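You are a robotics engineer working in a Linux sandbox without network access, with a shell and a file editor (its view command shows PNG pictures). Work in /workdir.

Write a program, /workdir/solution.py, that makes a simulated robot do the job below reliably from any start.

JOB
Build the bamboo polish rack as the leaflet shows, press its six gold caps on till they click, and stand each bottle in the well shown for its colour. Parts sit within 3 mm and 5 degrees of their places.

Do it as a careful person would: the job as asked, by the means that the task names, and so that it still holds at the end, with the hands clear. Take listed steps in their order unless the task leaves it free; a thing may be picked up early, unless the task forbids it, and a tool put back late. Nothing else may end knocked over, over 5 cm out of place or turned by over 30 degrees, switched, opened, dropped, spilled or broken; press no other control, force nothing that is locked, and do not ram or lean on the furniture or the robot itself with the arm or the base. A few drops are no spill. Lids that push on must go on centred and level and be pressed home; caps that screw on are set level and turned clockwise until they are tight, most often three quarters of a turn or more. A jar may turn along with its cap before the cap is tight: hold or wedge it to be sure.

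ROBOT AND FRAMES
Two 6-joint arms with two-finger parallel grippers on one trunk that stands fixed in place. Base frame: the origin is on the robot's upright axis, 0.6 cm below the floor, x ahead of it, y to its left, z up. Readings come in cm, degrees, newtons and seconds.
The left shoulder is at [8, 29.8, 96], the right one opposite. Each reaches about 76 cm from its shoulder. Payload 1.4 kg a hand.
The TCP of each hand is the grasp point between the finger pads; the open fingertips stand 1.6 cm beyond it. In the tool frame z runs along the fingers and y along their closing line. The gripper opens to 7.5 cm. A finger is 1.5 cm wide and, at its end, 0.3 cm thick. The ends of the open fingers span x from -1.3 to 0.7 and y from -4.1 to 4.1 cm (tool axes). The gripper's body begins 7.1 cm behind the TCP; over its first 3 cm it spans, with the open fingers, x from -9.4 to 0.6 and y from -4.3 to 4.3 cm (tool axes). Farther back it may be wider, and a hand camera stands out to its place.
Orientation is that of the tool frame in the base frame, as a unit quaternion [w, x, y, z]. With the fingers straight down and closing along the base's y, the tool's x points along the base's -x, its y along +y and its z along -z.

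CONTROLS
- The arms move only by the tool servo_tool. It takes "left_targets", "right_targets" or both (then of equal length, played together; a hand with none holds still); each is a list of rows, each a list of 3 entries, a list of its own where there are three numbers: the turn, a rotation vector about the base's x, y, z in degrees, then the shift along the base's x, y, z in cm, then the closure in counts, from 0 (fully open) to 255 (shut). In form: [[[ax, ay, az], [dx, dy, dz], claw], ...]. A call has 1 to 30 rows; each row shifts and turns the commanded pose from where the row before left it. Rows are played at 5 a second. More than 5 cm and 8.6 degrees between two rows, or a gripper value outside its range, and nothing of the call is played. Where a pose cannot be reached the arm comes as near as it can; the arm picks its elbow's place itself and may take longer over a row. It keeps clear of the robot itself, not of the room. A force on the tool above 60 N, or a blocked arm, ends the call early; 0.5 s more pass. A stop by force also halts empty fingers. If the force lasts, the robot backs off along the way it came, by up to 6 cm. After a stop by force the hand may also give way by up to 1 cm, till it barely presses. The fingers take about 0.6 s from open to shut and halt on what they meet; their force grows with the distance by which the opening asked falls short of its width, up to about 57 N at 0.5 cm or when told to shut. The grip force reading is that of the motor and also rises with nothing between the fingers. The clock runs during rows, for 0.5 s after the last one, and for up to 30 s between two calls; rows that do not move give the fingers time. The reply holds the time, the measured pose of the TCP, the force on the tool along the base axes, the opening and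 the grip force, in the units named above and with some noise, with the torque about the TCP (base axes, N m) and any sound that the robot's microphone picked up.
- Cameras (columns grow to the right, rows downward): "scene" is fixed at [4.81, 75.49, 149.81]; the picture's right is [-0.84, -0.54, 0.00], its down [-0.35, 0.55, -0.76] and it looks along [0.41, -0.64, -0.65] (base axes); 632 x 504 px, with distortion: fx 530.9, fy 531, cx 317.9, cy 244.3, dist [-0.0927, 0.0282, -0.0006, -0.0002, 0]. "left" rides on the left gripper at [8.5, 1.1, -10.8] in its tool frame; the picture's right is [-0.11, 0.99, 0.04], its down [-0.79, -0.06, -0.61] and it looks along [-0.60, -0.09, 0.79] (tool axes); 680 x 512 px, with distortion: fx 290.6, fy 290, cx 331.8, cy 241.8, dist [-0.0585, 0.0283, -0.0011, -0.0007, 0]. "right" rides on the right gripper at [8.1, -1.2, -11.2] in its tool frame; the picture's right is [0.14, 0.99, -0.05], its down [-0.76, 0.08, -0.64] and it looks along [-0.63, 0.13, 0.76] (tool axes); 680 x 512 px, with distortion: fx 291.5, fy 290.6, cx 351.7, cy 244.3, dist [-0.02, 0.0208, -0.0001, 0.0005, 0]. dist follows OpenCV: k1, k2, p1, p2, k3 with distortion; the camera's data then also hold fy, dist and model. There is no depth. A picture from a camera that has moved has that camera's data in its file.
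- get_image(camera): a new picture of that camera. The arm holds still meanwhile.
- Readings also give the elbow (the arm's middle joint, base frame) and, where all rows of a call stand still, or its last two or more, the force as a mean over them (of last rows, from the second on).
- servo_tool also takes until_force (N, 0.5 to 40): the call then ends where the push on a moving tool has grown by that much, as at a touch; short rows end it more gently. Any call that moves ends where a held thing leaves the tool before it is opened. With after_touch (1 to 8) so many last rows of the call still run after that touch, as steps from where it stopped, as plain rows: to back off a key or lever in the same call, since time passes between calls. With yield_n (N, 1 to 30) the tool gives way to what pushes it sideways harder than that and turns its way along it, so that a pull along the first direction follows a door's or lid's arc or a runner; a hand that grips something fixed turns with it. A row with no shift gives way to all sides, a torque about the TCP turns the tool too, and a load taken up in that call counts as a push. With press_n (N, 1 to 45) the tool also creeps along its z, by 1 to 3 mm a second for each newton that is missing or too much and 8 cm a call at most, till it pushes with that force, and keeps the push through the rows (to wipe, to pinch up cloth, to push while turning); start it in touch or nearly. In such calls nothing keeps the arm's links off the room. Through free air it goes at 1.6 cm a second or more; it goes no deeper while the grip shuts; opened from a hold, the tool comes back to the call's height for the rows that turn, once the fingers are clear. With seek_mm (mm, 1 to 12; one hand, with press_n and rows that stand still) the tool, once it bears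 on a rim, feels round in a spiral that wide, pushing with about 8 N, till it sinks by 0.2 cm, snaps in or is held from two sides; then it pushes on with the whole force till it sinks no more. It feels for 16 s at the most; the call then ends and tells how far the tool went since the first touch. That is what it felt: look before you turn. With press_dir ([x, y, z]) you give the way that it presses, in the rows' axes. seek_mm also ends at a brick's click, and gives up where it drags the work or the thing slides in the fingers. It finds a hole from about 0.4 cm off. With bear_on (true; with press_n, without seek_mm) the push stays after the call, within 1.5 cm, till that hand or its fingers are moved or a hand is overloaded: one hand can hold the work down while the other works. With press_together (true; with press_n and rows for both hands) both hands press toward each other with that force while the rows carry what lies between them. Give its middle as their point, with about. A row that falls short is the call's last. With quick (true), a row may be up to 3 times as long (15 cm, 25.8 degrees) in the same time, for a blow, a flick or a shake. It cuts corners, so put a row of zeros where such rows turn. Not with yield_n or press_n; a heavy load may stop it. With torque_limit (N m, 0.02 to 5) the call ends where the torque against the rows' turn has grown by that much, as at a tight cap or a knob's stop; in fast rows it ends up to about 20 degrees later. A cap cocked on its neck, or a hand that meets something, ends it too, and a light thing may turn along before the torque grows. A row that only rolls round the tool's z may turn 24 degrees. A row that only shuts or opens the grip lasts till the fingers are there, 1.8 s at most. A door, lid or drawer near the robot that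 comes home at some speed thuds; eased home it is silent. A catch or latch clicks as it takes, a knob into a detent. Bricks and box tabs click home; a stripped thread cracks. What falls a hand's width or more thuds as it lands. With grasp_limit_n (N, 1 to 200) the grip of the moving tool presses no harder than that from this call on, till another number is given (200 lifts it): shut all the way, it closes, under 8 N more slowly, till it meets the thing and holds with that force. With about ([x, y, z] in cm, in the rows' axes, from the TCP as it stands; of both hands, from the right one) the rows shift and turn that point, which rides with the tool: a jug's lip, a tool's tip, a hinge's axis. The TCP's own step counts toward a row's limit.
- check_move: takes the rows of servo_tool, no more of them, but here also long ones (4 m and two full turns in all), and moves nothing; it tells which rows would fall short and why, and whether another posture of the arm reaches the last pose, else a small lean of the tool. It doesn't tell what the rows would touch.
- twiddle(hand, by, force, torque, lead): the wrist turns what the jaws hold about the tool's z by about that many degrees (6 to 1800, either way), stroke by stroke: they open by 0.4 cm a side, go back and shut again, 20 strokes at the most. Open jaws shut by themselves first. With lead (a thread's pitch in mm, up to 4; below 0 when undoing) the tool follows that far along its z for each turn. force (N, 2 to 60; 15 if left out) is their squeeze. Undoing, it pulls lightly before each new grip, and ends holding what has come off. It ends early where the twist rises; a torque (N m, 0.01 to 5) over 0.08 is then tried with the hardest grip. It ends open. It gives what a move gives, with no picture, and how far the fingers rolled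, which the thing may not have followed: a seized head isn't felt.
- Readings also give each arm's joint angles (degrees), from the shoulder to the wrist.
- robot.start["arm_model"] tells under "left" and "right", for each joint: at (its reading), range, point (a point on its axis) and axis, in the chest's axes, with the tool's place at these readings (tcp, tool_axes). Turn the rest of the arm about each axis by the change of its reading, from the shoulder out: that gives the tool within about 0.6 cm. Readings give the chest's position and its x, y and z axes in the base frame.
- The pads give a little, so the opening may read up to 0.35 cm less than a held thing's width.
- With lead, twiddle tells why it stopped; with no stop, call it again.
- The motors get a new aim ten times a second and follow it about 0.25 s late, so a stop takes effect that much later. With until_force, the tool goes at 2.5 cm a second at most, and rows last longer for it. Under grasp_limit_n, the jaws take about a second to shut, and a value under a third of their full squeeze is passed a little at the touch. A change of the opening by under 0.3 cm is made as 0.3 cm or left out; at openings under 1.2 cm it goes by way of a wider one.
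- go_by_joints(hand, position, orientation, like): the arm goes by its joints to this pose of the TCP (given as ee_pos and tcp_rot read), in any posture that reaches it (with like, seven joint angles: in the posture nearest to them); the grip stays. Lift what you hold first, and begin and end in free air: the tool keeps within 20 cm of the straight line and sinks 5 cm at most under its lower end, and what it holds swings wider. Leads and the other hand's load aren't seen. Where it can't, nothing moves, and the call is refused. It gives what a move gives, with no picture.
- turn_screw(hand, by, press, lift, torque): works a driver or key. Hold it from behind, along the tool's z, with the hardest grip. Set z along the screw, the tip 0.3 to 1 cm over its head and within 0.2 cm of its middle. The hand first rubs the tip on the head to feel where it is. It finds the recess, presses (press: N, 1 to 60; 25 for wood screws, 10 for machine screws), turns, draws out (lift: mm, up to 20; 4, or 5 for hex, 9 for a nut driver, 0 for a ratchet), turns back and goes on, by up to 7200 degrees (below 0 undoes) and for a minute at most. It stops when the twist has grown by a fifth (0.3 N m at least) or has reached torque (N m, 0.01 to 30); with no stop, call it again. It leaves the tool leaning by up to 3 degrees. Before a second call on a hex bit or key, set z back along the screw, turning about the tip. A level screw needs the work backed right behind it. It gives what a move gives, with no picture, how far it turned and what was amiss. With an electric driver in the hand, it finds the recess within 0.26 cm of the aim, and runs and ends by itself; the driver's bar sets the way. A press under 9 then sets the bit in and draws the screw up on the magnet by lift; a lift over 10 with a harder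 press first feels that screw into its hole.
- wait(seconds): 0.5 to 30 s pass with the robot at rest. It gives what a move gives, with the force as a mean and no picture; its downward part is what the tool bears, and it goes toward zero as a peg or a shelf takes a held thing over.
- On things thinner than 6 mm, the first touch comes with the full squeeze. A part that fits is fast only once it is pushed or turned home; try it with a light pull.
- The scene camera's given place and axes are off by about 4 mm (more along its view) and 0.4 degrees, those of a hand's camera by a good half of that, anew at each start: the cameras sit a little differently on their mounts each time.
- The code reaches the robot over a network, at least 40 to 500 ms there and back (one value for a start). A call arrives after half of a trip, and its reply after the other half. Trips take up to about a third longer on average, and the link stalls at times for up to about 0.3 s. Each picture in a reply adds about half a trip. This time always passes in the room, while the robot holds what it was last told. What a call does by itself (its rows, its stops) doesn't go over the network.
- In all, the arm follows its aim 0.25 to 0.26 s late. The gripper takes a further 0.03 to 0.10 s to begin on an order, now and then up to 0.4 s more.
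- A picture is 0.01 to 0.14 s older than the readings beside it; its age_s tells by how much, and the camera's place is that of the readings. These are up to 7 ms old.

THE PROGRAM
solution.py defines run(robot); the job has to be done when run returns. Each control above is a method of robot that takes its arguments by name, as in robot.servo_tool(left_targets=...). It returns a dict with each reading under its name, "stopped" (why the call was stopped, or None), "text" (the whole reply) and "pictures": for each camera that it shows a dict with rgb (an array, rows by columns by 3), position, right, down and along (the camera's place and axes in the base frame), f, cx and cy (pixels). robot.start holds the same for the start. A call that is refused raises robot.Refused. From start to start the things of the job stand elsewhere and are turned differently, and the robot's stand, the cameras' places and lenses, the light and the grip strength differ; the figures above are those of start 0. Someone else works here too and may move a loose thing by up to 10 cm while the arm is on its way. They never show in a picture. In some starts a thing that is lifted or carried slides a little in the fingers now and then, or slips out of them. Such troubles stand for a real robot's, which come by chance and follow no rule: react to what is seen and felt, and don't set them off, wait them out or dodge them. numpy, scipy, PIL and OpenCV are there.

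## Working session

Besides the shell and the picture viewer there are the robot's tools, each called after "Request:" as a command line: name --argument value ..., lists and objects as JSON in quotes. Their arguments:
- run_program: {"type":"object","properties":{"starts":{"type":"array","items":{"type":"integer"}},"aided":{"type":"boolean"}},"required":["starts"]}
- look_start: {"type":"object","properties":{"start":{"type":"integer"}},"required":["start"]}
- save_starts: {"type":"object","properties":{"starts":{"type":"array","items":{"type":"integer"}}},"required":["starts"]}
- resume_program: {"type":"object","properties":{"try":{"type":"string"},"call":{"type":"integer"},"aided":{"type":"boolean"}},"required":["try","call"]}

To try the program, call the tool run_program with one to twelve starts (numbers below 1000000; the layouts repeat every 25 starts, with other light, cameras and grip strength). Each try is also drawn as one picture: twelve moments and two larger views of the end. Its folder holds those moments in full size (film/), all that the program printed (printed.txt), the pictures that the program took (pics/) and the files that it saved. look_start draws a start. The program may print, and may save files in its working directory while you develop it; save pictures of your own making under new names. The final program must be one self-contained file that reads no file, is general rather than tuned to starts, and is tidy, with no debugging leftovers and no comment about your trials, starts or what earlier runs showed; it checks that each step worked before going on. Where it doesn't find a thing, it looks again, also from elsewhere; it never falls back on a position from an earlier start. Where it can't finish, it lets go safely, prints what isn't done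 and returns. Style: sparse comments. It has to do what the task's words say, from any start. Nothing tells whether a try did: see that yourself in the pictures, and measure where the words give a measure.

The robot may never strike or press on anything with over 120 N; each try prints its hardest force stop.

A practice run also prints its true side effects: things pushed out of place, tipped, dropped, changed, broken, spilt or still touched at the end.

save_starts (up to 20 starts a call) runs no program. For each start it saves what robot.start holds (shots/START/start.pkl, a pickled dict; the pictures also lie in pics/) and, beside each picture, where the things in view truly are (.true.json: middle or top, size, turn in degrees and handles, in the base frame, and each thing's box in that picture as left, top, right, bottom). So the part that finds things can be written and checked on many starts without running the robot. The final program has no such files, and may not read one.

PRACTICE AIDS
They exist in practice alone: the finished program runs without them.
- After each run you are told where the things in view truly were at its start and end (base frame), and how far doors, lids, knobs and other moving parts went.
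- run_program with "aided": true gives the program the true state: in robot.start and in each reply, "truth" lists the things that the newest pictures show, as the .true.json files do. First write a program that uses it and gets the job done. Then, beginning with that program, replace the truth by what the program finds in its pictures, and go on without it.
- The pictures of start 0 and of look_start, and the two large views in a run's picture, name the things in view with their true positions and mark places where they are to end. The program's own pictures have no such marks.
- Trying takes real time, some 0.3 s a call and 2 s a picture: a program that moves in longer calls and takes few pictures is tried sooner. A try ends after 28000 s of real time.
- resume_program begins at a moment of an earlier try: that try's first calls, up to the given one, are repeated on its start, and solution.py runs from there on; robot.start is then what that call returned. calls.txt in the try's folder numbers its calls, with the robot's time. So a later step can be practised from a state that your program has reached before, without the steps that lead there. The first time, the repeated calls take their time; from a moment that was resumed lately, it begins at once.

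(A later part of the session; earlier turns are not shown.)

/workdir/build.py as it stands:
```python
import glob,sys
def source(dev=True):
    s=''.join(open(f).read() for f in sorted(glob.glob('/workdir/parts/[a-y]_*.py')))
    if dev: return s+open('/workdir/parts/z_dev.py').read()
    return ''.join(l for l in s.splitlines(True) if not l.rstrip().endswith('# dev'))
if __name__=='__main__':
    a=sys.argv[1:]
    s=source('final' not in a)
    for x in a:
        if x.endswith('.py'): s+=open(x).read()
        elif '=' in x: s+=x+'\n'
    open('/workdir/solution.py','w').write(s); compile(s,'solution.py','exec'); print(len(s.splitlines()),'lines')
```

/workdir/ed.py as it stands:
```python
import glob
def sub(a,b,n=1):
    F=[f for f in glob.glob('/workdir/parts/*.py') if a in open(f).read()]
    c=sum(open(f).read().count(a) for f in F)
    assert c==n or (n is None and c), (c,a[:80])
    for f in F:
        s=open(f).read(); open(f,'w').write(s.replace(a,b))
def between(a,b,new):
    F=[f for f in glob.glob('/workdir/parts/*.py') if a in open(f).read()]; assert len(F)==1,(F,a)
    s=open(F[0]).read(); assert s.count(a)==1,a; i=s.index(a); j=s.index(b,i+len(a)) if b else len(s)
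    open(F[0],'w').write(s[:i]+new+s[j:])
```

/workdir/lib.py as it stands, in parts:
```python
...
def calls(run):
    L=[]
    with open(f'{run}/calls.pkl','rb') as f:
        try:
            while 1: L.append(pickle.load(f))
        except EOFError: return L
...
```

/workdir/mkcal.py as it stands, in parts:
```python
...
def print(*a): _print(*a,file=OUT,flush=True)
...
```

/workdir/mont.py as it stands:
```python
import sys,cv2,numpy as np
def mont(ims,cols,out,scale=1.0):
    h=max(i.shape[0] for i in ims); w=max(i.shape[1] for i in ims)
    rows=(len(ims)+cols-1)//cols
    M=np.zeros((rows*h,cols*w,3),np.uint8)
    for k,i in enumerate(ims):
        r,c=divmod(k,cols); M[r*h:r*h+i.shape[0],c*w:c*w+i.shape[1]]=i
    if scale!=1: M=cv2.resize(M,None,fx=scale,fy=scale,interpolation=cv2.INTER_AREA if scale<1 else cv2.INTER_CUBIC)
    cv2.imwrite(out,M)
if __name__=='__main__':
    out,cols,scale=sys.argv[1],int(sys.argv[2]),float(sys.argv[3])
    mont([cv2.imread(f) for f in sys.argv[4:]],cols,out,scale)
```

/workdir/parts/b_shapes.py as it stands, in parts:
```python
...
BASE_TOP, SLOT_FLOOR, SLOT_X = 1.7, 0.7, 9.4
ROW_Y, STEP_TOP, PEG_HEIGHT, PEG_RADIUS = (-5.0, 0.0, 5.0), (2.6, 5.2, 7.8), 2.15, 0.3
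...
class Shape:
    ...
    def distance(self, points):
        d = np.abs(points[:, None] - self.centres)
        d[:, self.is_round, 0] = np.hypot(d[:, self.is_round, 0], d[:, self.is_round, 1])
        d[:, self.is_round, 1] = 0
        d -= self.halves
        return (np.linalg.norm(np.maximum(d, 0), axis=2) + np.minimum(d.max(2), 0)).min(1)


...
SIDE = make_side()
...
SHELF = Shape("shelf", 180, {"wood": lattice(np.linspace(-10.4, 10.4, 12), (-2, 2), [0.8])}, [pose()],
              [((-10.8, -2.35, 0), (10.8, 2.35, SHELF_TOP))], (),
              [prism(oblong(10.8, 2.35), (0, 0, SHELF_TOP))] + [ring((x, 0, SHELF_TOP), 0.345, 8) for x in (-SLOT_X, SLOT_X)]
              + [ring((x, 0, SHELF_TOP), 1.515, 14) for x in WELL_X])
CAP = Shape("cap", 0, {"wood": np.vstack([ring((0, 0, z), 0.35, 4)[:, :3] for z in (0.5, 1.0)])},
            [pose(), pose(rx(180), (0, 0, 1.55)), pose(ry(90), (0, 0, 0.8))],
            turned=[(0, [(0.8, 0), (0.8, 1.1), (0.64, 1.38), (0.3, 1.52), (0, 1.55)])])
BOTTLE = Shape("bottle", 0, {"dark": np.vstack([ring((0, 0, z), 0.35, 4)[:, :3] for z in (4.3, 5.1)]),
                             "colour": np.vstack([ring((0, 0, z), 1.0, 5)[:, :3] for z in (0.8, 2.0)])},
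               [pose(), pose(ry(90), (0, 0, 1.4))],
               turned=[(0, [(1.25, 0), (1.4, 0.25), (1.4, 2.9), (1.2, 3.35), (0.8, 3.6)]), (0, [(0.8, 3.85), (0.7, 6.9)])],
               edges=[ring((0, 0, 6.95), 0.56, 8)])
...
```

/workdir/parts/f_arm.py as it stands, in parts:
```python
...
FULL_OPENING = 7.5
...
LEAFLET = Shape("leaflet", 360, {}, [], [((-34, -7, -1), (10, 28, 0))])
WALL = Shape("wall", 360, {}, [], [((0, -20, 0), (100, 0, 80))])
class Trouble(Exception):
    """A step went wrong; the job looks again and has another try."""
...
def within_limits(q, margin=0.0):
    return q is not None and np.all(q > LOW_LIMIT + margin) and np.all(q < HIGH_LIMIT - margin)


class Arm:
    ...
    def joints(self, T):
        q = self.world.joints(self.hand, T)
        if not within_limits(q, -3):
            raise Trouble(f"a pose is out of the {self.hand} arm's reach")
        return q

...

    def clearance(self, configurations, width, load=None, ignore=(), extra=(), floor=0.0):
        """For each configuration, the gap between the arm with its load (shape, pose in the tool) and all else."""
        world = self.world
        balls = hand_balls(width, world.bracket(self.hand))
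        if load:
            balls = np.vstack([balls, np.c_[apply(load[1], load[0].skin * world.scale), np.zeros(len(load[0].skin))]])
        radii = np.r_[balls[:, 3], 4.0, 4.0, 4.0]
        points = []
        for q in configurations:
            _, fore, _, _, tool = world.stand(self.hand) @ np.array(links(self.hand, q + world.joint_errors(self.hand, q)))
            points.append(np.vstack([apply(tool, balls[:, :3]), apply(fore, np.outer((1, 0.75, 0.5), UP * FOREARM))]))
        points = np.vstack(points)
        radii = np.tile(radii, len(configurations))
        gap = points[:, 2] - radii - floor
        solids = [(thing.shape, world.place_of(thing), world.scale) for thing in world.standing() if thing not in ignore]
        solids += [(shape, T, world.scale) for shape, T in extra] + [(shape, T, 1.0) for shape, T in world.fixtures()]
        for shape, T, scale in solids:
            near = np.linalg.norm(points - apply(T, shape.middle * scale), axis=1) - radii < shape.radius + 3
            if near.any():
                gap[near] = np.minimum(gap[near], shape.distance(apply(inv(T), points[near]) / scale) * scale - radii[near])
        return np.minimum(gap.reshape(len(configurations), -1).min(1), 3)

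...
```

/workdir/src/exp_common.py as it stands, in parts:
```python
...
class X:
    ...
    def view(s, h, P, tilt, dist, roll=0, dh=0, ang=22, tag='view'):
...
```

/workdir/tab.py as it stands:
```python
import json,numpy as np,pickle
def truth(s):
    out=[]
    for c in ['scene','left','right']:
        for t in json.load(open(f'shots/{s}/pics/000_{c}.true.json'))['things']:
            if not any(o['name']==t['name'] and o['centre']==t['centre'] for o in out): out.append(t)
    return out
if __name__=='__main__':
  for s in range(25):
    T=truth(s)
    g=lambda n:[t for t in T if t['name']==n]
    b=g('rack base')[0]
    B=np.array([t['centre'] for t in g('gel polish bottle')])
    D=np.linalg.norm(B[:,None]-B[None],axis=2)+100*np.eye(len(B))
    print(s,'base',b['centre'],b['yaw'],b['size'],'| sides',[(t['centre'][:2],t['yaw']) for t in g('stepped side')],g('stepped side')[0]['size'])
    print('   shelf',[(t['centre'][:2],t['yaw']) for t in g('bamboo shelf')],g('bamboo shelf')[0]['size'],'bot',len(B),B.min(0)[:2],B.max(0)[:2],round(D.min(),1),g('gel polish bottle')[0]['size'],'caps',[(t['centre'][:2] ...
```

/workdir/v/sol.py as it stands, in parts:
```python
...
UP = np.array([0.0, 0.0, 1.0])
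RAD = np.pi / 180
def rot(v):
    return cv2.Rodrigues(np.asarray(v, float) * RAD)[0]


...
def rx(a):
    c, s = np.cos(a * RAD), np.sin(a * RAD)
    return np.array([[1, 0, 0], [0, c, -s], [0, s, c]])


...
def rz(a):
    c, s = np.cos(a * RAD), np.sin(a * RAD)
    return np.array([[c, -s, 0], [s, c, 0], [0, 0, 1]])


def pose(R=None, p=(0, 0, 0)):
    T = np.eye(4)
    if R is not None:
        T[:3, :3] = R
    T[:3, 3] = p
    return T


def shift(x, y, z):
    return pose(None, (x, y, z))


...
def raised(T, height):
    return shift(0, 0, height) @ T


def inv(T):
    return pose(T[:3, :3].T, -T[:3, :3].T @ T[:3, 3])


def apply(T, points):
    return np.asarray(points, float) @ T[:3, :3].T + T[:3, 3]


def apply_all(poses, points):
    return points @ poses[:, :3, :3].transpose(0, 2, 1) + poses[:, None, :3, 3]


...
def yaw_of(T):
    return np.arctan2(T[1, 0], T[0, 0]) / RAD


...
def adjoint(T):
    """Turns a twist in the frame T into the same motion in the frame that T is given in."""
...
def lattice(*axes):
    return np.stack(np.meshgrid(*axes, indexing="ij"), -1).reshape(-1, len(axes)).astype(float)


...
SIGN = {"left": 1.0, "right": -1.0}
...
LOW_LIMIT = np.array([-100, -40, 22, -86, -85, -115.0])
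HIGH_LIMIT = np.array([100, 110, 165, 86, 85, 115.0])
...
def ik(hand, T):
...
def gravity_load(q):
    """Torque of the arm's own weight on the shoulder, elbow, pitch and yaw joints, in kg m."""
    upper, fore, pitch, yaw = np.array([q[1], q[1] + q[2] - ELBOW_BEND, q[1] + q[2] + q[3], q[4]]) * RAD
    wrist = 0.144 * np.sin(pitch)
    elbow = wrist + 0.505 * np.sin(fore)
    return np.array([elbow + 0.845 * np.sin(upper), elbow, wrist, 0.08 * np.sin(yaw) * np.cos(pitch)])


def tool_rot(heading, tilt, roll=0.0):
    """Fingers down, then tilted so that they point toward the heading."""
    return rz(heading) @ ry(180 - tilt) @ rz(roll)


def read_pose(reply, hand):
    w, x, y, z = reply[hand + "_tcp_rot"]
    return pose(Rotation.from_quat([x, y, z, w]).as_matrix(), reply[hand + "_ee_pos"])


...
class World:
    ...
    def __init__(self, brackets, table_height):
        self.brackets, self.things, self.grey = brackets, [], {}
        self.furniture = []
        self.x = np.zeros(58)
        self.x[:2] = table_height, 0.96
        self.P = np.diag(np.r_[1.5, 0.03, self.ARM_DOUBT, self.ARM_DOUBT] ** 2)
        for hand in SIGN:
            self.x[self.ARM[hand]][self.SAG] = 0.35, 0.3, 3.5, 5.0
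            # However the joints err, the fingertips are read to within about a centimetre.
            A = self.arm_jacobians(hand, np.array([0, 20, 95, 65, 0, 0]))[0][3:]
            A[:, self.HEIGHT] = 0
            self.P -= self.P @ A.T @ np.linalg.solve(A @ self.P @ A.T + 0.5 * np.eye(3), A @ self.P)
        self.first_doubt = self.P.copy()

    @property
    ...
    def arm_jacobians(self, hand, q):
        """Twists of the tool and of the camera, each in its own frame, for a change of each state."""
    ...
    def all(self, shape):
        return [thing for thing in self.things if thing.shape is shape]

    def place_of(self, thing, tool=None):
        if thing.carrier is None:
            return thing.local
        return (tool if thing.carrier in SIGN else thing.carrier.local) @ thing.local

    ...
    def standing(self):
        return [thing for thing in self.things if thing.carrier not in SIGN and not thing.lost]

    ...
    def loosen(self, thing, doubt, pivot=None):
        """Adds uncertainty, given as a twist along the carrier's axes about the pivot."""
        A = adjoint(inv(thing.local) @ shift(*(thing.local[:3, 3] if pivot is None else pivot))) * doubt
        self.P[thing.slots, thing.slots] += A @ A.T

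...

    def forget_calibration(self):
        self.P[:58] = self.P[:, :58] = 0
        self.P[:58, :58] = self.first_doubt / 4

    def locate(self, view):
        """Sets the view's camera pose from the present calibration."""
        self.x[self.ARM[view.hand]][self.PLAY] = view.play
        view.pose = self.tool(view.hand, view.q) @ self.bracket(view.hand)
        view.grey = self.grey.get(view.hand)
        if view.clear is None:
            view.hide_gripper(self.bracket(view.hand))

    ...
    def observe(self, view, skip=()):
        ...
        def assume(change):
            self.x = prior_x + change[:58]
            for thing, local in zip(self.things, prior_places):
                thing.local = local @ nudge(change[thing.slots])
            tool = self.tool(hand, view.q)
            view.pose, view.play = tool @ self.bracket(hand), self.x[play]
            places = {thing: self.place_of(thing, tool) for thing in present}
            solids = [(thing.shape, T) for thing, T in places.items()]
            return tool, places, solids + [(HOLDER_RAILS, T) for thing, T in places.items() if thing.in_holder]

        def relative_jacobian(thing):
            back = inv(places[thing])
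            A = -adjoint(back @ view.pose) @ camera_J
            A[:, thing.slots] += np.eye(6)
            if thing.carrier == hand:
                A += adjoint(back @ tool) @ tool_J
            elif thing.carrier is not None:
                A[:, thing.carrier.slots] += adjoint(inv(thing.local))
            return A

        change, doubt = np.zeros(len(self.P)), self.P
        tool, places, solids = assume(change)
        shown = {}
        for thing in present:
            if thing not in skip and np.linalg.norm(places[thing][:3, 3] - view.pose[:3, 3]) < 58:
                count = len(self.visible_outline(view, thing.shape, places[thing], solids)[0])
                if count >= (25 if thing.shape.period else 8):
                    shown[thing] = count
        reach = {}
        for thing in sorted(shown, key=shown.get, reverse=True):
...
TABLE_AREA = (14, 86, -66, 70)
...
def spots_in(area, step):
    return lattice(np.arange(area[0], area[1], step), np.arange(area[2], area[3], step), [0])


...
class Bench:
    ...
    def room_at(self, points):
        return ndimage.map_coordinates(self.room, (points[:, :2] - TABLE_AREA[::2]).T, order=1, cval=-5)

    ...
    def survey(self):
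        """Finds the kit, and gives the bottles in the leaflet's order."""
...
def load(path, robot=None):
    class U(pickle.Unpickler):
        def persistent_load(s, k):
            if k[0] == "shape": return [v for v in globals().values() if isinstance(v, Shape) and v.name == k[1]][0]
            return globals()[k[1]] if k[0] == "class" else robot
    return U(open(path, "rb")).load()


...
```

```bash
cd /workdir
python3 - <<'E'
from ed import *
between("    def forget_calibration(self):","    def locate(self, view):",'''    def carried(self, thing, tool_J):
        """The twist that a change of each state gives a part by way of its carrier."""
        if thing.carrier in SIGN:
            return adjoint(inv(thing.local)) @ tool_J
        A = np.zeros((6, len(self.P)))
        if thing.carrier:
            A[:, thing.carrier.slots] = adjoint(inv(thing.local))
        return A

    def hand_over(self, thing, carrier, hand, q):
        """Passes a part to or from the hand, keeping what is known of its pose."""
        tool, tool_J = self.tool(hand, q), self.arm_jacobians(hand, q)[0]
        T, F = self.place_of(thing, tool), np.eye(len(self.P))
        F[thing.slots] += self.carried(thing, tool_J)
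        thing.carrier, thing.local, thing.in_holder = carrier, np.eye(4), False
        thing.local = inv(self.place_of(thing, tool)) @ T
        F[thing.slots] -= self.carried(thing, tool_J)
        self.P = F @ self.P @ F.T

    def constrain(self, thing, local, free, doubt, pivot):
        """Moves a part to where its contacts put it; only along the free axes does the earlier uncertainty stay."""
        A, F = adjoint(inv(local) @ shift(*pivot)), np.eye(len(self.P))
        F[thing.slots, thing.slots] = (A * free) @ np.linalg.inv(A)
        thing.local, self.P = local, F @ self.P @ F.T
        self.loosen(thing, np.array(doubt), pivot)

''')
between("        def relative_jacobian(thing):","        change, doubt = np.zeros",'''        def relative_jacobian(thing):
            A = self.carried(thing, tool_J) - adjoint(inv(places[thing]) @ view.pose) @ camera_J
            A[:, thing.slots] += np.eye(6)
            return A

''')
sub("            return tool, places, solids + [(HOLDER","            return places, solids + [(HOLDER")
sub("tool, places, solids = assume(change)","places, solids = assume(change)",3)
sub("        self.first_doubt = self.P.copy()\n","")
E
cat > parts/h_plan.py <<'E'


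# ---------------------------------------------------------------- choosing how to carry a part

class Hold:
    """A way to grip a part: the tool's pose in the part's frame, with the pads' middle at the given point."""

    def __init__(self, R, point, width, cost, floor=0.2, precise=True):
        tips = lattice((-0.5, 0.6), (-width / 2 - 0.5, width / 2 + 0.5), [1.6 - PAD]) @ R.T
        self.point = np.array([point[0], point[1], max(point[2], floor - tips[:, 2].min())])
        self.tool = pose(R, self.point - PAD * R[:, 2])
        self.width, self.cost, self.precise = width, cost, precise
        self.opening = min(width + 1.5, FULL_OPENING)


def holds(shape, s):
    if shape is SIDE:
        for heading, tilt in itertools.product((90, -90), range(-10, 51, 10)):
            for cost, point in enumerate([(0, 2.3, 3.7), (0, 4.6, 5.8), (0, -1, 3.4)]):
                yield Hold(tool_rot(heading, tilt), np.array(point) * s, 1.2 * s, cost / 2 + ((tilt - 15) / 25) ** 2)
        for heading, tilt in itertools.product((0, 180), range(-60, 71, 10)):
            yield Hold(tool_rot(heading, tilt), (0, 5 * s, 0), 5 * s, 1.5 + ((tilt - 10) / 25) ** 2, 5.6 * s, -20 <= tilt <= 40)
    elif shape is SHELF:
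        for x, tilt in itertools.product((0, -2.5, 2.5, -5, -7.5), range(0, 41, 10)):
            for skew in (0, -6, 6) if tilt < 30 else (0,):
                cost = (x / 3) ** 2 + ((tilt - 8) / 25) ** 2 + abs(skew)
                yield Hold(rx(skew) @ tool_rot(0, tilt), (x * s, 0, 0), 4.7 * s, cost, 0.25, abs(x) < 6 and not skew)
    elif shape is CAP:
        for tilt in (-50, -36, -20, 0, 12, 24, 34, 42, 47, 51, 60):
            yield Hold(tool_rot(0, tilt), (0, 0, 0.75), 1.6 * s, ((tilt - 12) / 22) ** 2, 0.2, -25 < tilt < 45)
        for roll in (-15, 15):
            yield Hold(tool_rot(0, 54, roll), (0, 0, 0.75), 1.6 * s, 8, 0.1, False)
    else:
        for tilt in (-60, -45, -20, 0, 12, 24, 36, 48, 62):
            yield Hold(tool_rot(0, tilt), (0, 0, 5.2 * s), 1.55 * s, ((tilt - 12) / 30) ** 2)


def variants(shape, T):
    """The poses in which a part looks as it does at T."""
    if not shape.period and abs(T[2, 2]) < 0.7:
        T = T @ pose(rz(np.arctan2(T[2, 1], T[2, 0]) / RAD))
    return [T @ pose(rz(turn)) for turn in range(0, 360, shape.period or 15)]


def strain(q):
    """How awkward a configuration is."""
    if not within_limits(q):
        return np.inf
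    spare = np.minimum(q - LOW_LIMIT, HIGH_LIMIT - q)
    return 2 * (np.maximum(0, 1 - spare / (10, 10, 30, 10, 10, 10)) ** 2).sum() + (q[4] / 50) ** 2 + (q[5] / 150) ** 2


class Stop:
    """One end of a carry: an arm with a hold on the part at pose T, which it comes to from a height above."""

    def __init__(self, arm, hold, T, height, cost):
        self.arm, self.hold, self.T, self.height, self.cost = arm, hold, T, height, cost


class Planner:
    def __init__(self, bench):
        self.bench, self.world = bench, bench.world

    def stop(self, arm, thing, hold, T, bound=np.inf, carrying=False):
        """The best way for this arm and hold to get at the part at pose T, if there is one cheaper than the bound."""
        world, shape = self.world, thing.shape
        top = apply(T, shape.skin * world.scale)[:, 2].max()
        options = [(strain(world.joints(arm.hand, U @ hold.tool)), U) for U in variants(shape, T)]
        best = None
        for cost, U in sorted(options, key=lambda option: option[0]):
            if cost >= bound:
                break
            height = max(3.5, top + 2 - apply(U, hold.point)[2])
            way = [world.joints(arm.hand, raised(U @ hold.tool, h)) for h in (0, 1.5, height)]
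            if not all(within_limits(q, -3) for q in way):
                continue
            gap = arm.clearance(way, hold.opening, ignore=[thing], extra=[(shape, U)], floor=-0.6, tips=0.5).min()
            cost += 4 * max(0, 1 - gap / 0.9) ** 2
            if gap > 0.3 and cost < bound:
                best, bound = Stop(arm, hold, U, height, cost), cost
        return best

    def stops(self, thing, T, choices):
        stops = [self.stop(arm, thing, hold, T) for arm in self.bench.arms.values() for hold in choices]
        return sorted(filter(None, stops), key=lambda stop: stop.cost + stop.hold.cost)

    def free_poses(self, thing, rest):
        """Poses on the table or the bare base where a part can be put down with room round it, and how cramped each is."""
        world, shape, s = self.world, thing.shape, self.world.scale
        rest = pose(rest[:3, :3], rest[:3, 3] * s)
        period = shape.period if abs(rest[2, 2]) > 0.9 else 360
        poses = np.array([shift(*spot) @ pose(rz(yaw)) @ rest for spot in spots_in((22, 60, -36, 42), 2.0)
                          for yaw in range(0, period or 1, 30)])
        points = apply_all(poses, shape.skin[::1 + len(shape.skin) // 40] * s).reshape(-1, 3) * (1, 1, 0) + 0.6 * UP
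        room = self.bench.room_at(points) - 1
        for other in world.standing():
            if other is not thing and not other.carrier:
                room = np.minimum(room, other.shape.distance(apply(inv(other.local), points) / s) * s)
        room = room.reshape(len(poses), -1).min(1)
        found = [(T, max(0, 4 - gap) / 3) for T, gap in zip(poses, room) if gap > 1.2]
        if shape is SIDE:
            found += [(self.bench.base.local @ pose(rz(yaw), (x, 0, BASE_TOP * s)) @ rest, 0.2)
                      for x in (-2, 2) for yaw in (-30, 0, 30, 150, 180, 210)]
        return found

    def relay(self, thing, firsts, lasts, rest, bound):
        """The cheapest place to put a part down between one of the first holds and one of the last."""
        world, options = self.world, []
        poses = self.free_poses(thing, rest)
        poses = [poses[k] for k in np.random.default_rng(0).permutation(len(poses))[:600 if thing.shape.period else 70]] + poses[-12:]

        def rough(stops, T):
            ways = variants(thing.shape, T)[::1 if thing.shape.period else 3]
            costs = [stop.cost + stop.hold.cost + min(strain(world.joints(stop.arm.hand, U @ stop.hold.tool)) for U in ways)
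                     for stop in stops]
            return (min(costs), stops[np.argmin(costs)]) if stops else (0, None)

        for T, cramped in poses:
            (cost, first), (further, last) = rough(firsts, T), rough(lasts, T)
            options.append((cost + further + cramped, cramped, T, first, last))
        best = None
        for cost, cramped, T, first, last in sorted(options, key=lambda option: option[0])[:60]:
            if cost >= bound:
                break
            ends = [(stop, self.stop(stop.arm, thing, stop.hold, T)) for stop in (first, last) if stop]
            if all(there for _, there in ends):
                cost = cramped + sum(stop.cost + stop.hold.cost + there.cost for stop, there in ends)
                if cost < bound:
                    best, bound = ends[0], cost
        return best

    def carry(self, thing, seat):
        """The next carry toward the seat: where to pick, where to put, and whether that is the seat itself."""
        choices = list(holds(thing.shape, self.world.scale))
        firsts = self.stops(thing, self.world.place_of(thing), choices)
        lasts = self.stops(thing, seat, [hold for hold in choices if hold.precise])
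        if not firsts or not lasts:
            raise Trouble(f"a {thing.shape.name}{chr(39) + 's place' if firsts else ''} can't be reached")
        direct = [(a.cost + a.hold.cost + 1.5 * b.cost, a, b) for a in firsts for b in lasts if (a.arm, a.hold) == (b.arm, b.hold)]
        cost, pick, put = min(direct, key=lambda option: option[0], default=(np.inf, None, None))
        if cost > RELAY_COST + 1:
            few = [[stop for arm in self.bench.arms.values() for stop in [stop for stop in stops if stop.arm is arm][:count]]
                   for stops, count in ((firsts, 4), (lasts, 2))]
            relay = self.relay(thing, *few, pose(), cost - RELAY_COST)
            for rest in (pose(), thing.shape.rests[-1]):
                if not relay and not pick:
                    relay = self.relay(thing, few[0], [], rest, np.inf)
            if relay:
                return *relay, False
        if not pick:
            raise Trouble(f"there is no way to bring a {thing.shape.name} to its place")
        return pick, put, True
E
python3 - <<'E'
from ed import *
sub("class Hold:\n","PAD = 1.0\nRELAY_COST = 4.0\n\n\nclass Hold:\n")
sub("def clearance(self, configurations, width, load=None, ignore=(), extra=(), floor=0.0):","def clearance(self, configurations, width, load=None, ignore=(), extra=(), floor=0.0, tips=0.0):")
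sub("        radii = np.r_[balls[:, 3], 4.0, 4.0, 4.0]\n","        radii = np.r_[balls[:, 3] - tips * (balls[:, 2] > 0.5), 4.0, 4.0, 4.0]\n")
sub("bound=np.inf, carrying=False","bound=np.inf")
E
cat > t20.py <<'E'
from lib import *
def fake(s):
    b,o=load(glob.glob('runs/013_start5/state/*survey.pkl')[0]); w=b.world; T=truth(s)
    g=lambda n:[t for t in T if t['name']==n]
    t=g('rack base')[0]; w.x[1]=sc=t['size'][0]/23.6; w.x[0]=t['foot_top_z'][0]-.15
    old=b.base.local.copy()
    b.base.local=pose(rz(t['yaw']),(*t['centre'][:2],0))
    for sh,n in ((SIDE,'stepped side'),(SHELF,'bamboo shelf'),(BOTTLE,'gel polish bottle'),(CAP,'locking cap')):
        for k,th in enumerate(w.all(sh)):
            if k<len(g(n)): t=g(n)[k]; th.local=pose(rz(t['yaw']),(*t['centre'][:2],th.local[2,3]))
            else: th.lost=True
    w.furniture=[(WALL,shift(0,min(-43,min(t.local[1,3] for t in w.all(SHELF))-18),0)),(LEAFLET,shift(*(b.base.local-old)[:3,3])@w.furniture[1][1])]
    x=np.arange(*TABLE_AREA[:2])[:,None]+0*np.arange(*TABLE_AREA[2:]); b.room=np.minimum(x-(b.base.local[0,3]-23),b.base.local[0,3]+8-x)
    return b
def show(st):
    h=st.hold; R=h.tool[:3,:3]
    return f"{st.arm.hand[0]} w{h.width:.0f} t{np.arccos(-R[2,2])/RAD:.0f} p{h.point[:2].round(0)} c{st.cost:.1f}"
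if __name__=='__main__':
  for s in range(25):
    b=fake(s); w=b.world; p=Planner(b); sc=w.scale; print(s,b.base.local[:2,3],round(yaw_of(b.base.local)),end=' '); t0=time.time()
    jobs=[(th,shift(x*sc,0,SLOT_FLOOR*sc)) for th,x in zip(sorted(w.all(SIDE),key=lambda t:t.local[0,3]),(SLOT_X,-SLOT_X))]
    jobs+=[(th,shift(0,y*sc,(SLOT_FLOOR+z)*sc)) for th,y,z in zip(sorted(w.all(SHELF),key=lambda t:t.local[0,3]),ROW_Y,STEP_TOP)]
    for th,L in jobs:
        try:
            for k in range(3):
                a,c,fin=p.carry(th,b.base.local@L)
                if fin: print(show(c),end=' | '); break
                th.local=c.T; print('R',show(a),'>',end=' ')
        except Trouble as e: print('XX',str(e)[:16],end=' | ')
        th.carrier,th.local=b.base,L
    print(round(time.time()-t0))
E
python3 t20.py
```

```text
0 [52.5 11.2] -95 R l w1 t10 p[0. 2.] c0.6 > l w1 t30 p[0. 2.] c0.2 | R l w5 t20 p[0. 5.] c0.1 > l w1 t10 p[0. 2.] c0.1 | l w5 t30 p[0. 0.] c0.7 | l w5 t40 p[-2.  0.] c1.1 | XX a shelf's place  | 3
1 [45.7  0.7] -83 l w1 t30 p[0. 2.] c0.6 | l w1 t10 p[0. 2.] c0.2 | r w5 t0 p[0. 0.] c0.1 | r w5 t10 p[0. 0.] c0.3 | r w5 t30 p[0. 0.] c1.1 | 1
2 [46.5 -9.7] -71 R l w1 t10 p[0. 2.] c0.4 > r w1 t10 p[0. 2.] c0.1 | l w1 t10 p[0. 2.] c0.3 | r w4 t0 p[0. 0.] c0.3 | r w4 t0 p[0. 0.] c0.3 | r w4 t0 p[0. 0.] c0.6 | 3
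3 [49.2  2.7] -91 l w1 t30 p[0. 2.] c0.3 | l w5 t20 p[0. 5.] c0.5 | r w4 t10 p[0. 0.] c0.3 | r w4 t20 p[-2.  0.] c0.5 | R r w4 t10 p[0. 0.] c0.3 > l w4 t30 p[0. 0.] c0.9 | 2
4 [50.5 -3.1] -78 R l w1 t10 p[0. 2.] c0.4 > r w1 t20 p[0. 2.] c0.1 | R l w1 t10 p[0. 2.] c0.6 > l w1 t10 p[0. 2.] c0.2 | r w4 t0 p[0. 0.] c0.2 | r w4 t0 p[0. 0.] c1.0 | R r w4 t0 p[0. 0.] c0.3 > l w4 t40 p[0. 0.] c0.6 | 4
5 [53.5 11.1] -70 l w1 t30 p[ 0. -1.] c0.4 | R l w5 t30 p[0. 5.] c0.2 > l w1 t10 p[0. 2.] c0.2 | l w4 t40 p[-2.  0.] c0.6 | R r w4 t0 p[0. 0.] c0.3 > l w4 t10 p[0. 0.] c0.2 | R r w4 t12 p[0. 0.] c1.4 > l w4 t30 p[0. 0.] c0.4 | 4
6 [50.6  2. ] -93 l w1 t40 p[0. 4.] c0.4 | R l w5 t30 p[0. 5.] c0.1 > l w1 t10 p[0. 2.] c0.1 | r w4 t20 p[0. 0.] c0.2 | r w4 t30 p[0. 0.] c0.5 | r w4 t40 p[-2.  0.] c1.3 | 3
7 [46.4 -1.1] -84 l w1 t40 p[0. 2.] c0.6 | l w1 t10 p[0. 2.] c0.2 | r w5 t0 p[0. 0.] c0.2 | r w5 t10 p[0. 0.] c0.3 | r w5 t30 p[-2.  0.] c0.9 | 1
8 [44.3  8.3] -97 l w1 t10 p[0. 2.] c0.2 | l w1 t10 p[0. 2.] c0.1 | l w4 t10 p[0. 0.] c0.2 | r w4 t20 p[0. 0.] c0.5 | r w4 t30 p[-2.  0.] c0.4 | 1
9 [ 43.7 -11.4] -96 R l w1 t10 p[0. 2.] c0.4 > r w1 t20 p[0. 2.] c0.1 | l w1 t20 p[0. 5.] c0.2 | r w5 t0 p[0. 0.] c0.1 | r w5 t0 p[0. 0.] c0.2 | r w5 t0 p[0. 0.] c0.2 | 3
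10 [39.8 -3.5] -100 l w1 t20 p[0. 2.] c0.4 | l w1 t10 p[0. 2.] c0.1 | r w4 t0 p[0. 0.] c0.1 | r w4 t0 p[0. 0.] c0.1 | r w4 t10 p[0. 0.] c0.1 | 1
11 [43.  -4.8] -97 l w1 t30 p[0. 2.] c0.5 | R l w1 t10 p[ 0. -1.] c0.6 > r w1 t20 p[0. 2.] c0.3 | r w4 t0 p[0. 0.] c0.1 | r w4 t0 p[0. 0.] c0.1 | r w4 t10 p[0. 0.] c0.2 | 2
12 [41.8  1.4] -81 l w1 t30 p[0. 2.] c0.5 | l w1 t30 p[ 0. -1.] c0.3 | r w5 t0 p[0. 0.] c0.1 | r w5 t10 p[0. 0.] c0.2 | r w5 t20 p[0. 0.] c0.5 | 1
13 [47.2  4.9] -79 l w1 t30 p[0. 2.] c0.4 | R l w5 t20 p[0. 5.] c0.1 > l w1 t10 p[0. 2.] c0.2 | r w5 t10 p[0. 0.] c0.2 | r w5 t30 p[0. 0.] c0.6 | R r w5 t0 p[0. 0.] c0.3 > l w5 t20 p[0. 0.] c0.3 | 3
14 [45.7  1.4] -75 l w1 t30 p[ 0. -1.] c0.5 | l w1 t10 p[0. 2.] c0.2 | r w4 t0 p[0. 0.] c0.2 | r w4 t10 p[0. 0.] c0.5 | R r w4 t0 p[0. 0.] c0.3 > l w4 t20 p[0. 0.] c0.2 | 2
15 [47.5 -3.5] -81 R l w1 t10 p[0. 2.] c0.3 > r w1 t10 p[0. 2.] c0.1 | l w1 t10 p[0. 2.] c0.2 | r w4 t0 p[0. 0.] c0.2 | r w4 t10 p[0. 0.] c0.3 | r w4 t40 p[0. 0.] c1.1 | 3
16 [44.4 -6.5] -107 l w1 t30 p[ 0. -1.] c0.3 | l w1 t30 p[0. 2.] c0.2 | r w4 t0 p[0. 0.] c0.1 | r w4 t0 p[0. 0.] c0.1 | r w4 t10 p[0. 0.] c0.1 | 1
17 [48.8  8.8] -95 l w1 t20 p[0. 2.] c0.2 | l w1 t40 p[0. 2.] c0.1 | l w5 t20 p[0. 0.] c0.4 | l w5 t30 p[0. 0.] c0.6 | R r w5 t0 p[0. 0.] c0.3 > l w5 t20 p[0. 0.] c0.7 | 2
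18 [50.9  7.4] -73 l w1 t30 p[ 0. -1.] c0.5 | XX a side can't be  | l w5 t30 p[0. 0.] c0.3 | R r w5 t0 p[0. 0.] c0.2 > l w5 t10 p[0. 0.] c0.1 | R r w5 t10 p[0. 0.] c0.2 > l w5 t20 p[0. 0.] c0.5 | 3
19 [ 49.2 -14. ] -87 R l w5 t20 p[0. 5.] c0.1 > r w1 t10 p[0. 2.] c0.1 | R l w5 t30 p[0. 5.] c0.2 > l w1 t30 p[0. 2.] c0.3 | r w4 t0 p[0. 0.] c0.2 | r w4 t0 p[0. 0.] c0.2 | r w4 t0 p[0. 0.] c0.5 | 4
20 [47.1  4.4] -93 l w1 t30 p[0. 2.] c0.3 | R l w5 t30 p[0. 5.] c0.1 > l w1 t10 p[0. 2.] c0.1 | r w4 t10 p[0. 0.] c0.2 | r w4 t20 p[0. 0.] c0.6 | r w4 t40 p[0. 0.] c0.7 | 2
21 [46.4 -0.6] -108 l w1 t30 p[0. 2.] c0.2 | l w1 t40 p[ 0. -1.] c0.1 | r w5 t10 p[0. 0.] c0.1 | r w5 t10 p[0. 0.] c0.2 | r w5 t20 p[0. 0.] c0.4 | 1
22 [47.4  8. ] -72 l w1 t30 p[0. 2.] c0.4 | l w1 t10 p[0. 2.] c0.2 | l w4 t30 p[0. 0.] c0.3 | l w4 t40 p[-2.  0.] c0.6 | R r w4 t10 p[0. 0.] c0.3 > l w4 t10 p[0. 0.] c0.2 | 2
23 [52.1 10.3] -75 l w1 t30 p[0. 2.] c0.4 | l w1 t30 p[0. 2.] c0.2 | l w4 t30 p[0. 0.] c0.4 | l w4 t40 p[0. 0.] c0.7 | R r w4 t10 p[0. 0.] c0.4 > l w4 t20 p[0. 0.] c0.7 | 2
24 [49.2 -7.6] -89 R l w1 t10 p[0. 2.] c0.8 > r w1 t10 p[0. 2.] c0.1 | l w1 t50 p[0. 4.] c0.5 | r w5 t0 p[0. 0.] c0.2 | r w5 t10 p[0. 0.] c0.2 | r w5 t30 p[0. 0.] c1.0 | 2
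```

```bash
cd /workdir && cat >> lib.py <<'E'
def tracks(run,first=None):
    """per servo call: n, hand, commanded joints per row, reached joints before and after"""
    C=(calls(first[0])[:first[1]+1] if first else [])+calls(run)[1 if first else 0:]; cmd={h:read_pose(C[0][3],h) for h in SIGN}; last=C[0][3]; out=[]
    for n,name,kw,r in C[1:]:
        if name!='servo_tool': continue
        for h in SIGN:
            if h+'_targets' in kw:
                Q=[ik(h,cmd[h])]
                for a,d,c in kw[h+'_targets']: cmd[h]=pose(rot(a)@cmd[h][:3,:3],cmd[h][:3,3]+d); Q.append(ik(h,cmd[h]))
                if all(q is not None for q in Q): out.append((n,h,np.array(Q),ik(h,read_pose(last,h)),ik(h,read_pose(r,h))))
        last=r
    return out
E
cat > t21.py <<'E'
from lib import *
for s in (0,1,5,18):
  T=tracks(f'runs/013_start{s}')
  for h in SIGN:
    M=np.array([Q[-1]-q for n,hh,Q,q0,q in T if hh==h]); D=np.array([Q[-1]-Q[-3] for n,hh,Q,q0,q in T if hh==h]); G=np.array([np.r_[0,gravity_load(q),0] for n,hh,Q,q0,q in T if hh==h])
    o=[]
    for j in range(6):
        A=np.c_[np.ones(len(M)),np.clip(D[:,j]/.6,-1,1)]; c=np.linalg.lstsq(A,M[:,j],rcond=None)[0]; o.append([*c,(M[:,j]-A@c).std()])
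    print(s,h,'bias',np.array(o)[:,0],'fric',np.array(o)[:,1],'sd',np.array(o)[:,2])
E
python3 t21.py
```

```text
0 left bias [-0.11  0.14 -0.21  0.15 -0.17 -0.11] fric [0.07 0.37 0.28 0.28 0.12 0.15] sd [0.08 0.28 0.4  0.31 0.15 0.14]
0 right bias [-0.07 -0.1   0.15 -0.01 -0.05 -0.07] fric [ 0.15  0.18 -0.11  0.09  0.08  0.12] sd [0.09 0.36 0.7  0.37 0.13 0.12]
1 left bias [ 0.01 -0.12  0.09 -0.03  0.   -0.07] fric [ 0.11  0.11 -0.02  0.12  0.13  0.16] sd [0.08 0.18 0.34 0.19 0.09 0.13]
1 right bias [ 0.06  0.04 -0.29  0.2   0.06  0.02] fric [0.14 0.33 0.29 0.16 0.17 0.21] sd [0.12 0.19 0.29 0.19 0.13 0.11]
5 left bias [ 0.07 -0.06  0.06 -0.01  0.03  0.05] fric [0.15 0.3  0.16 0.12 0.19 0.22] sd [0.1  0.1  0.19 0.12 0.11 0.08]
5 right bias [ 0.09  0.19 -0.3   0.16  0.04 -0.03] fric [ 0.1   0.25  0.18 -0.04  0.06  0.18] sd [0.1  0.25 0.44 0.17 0.14 0.11]
18 left bias [ 0.13  0.04 -0.27  0.18  0.03  0.02] fric [0.22 0.34 0.3  0.16 0.16 0.18] sd [0.13 0.24 0.36 0.29 0.17 0.15]
18 right bias [ 0.05 -0.12  0.13  0.    0.04  0.04] fric [0.11 0.19 0.06 0.21 0.13 0.14] sd [0.11 0.2  0.36 0.28 0.11 0.18]
```

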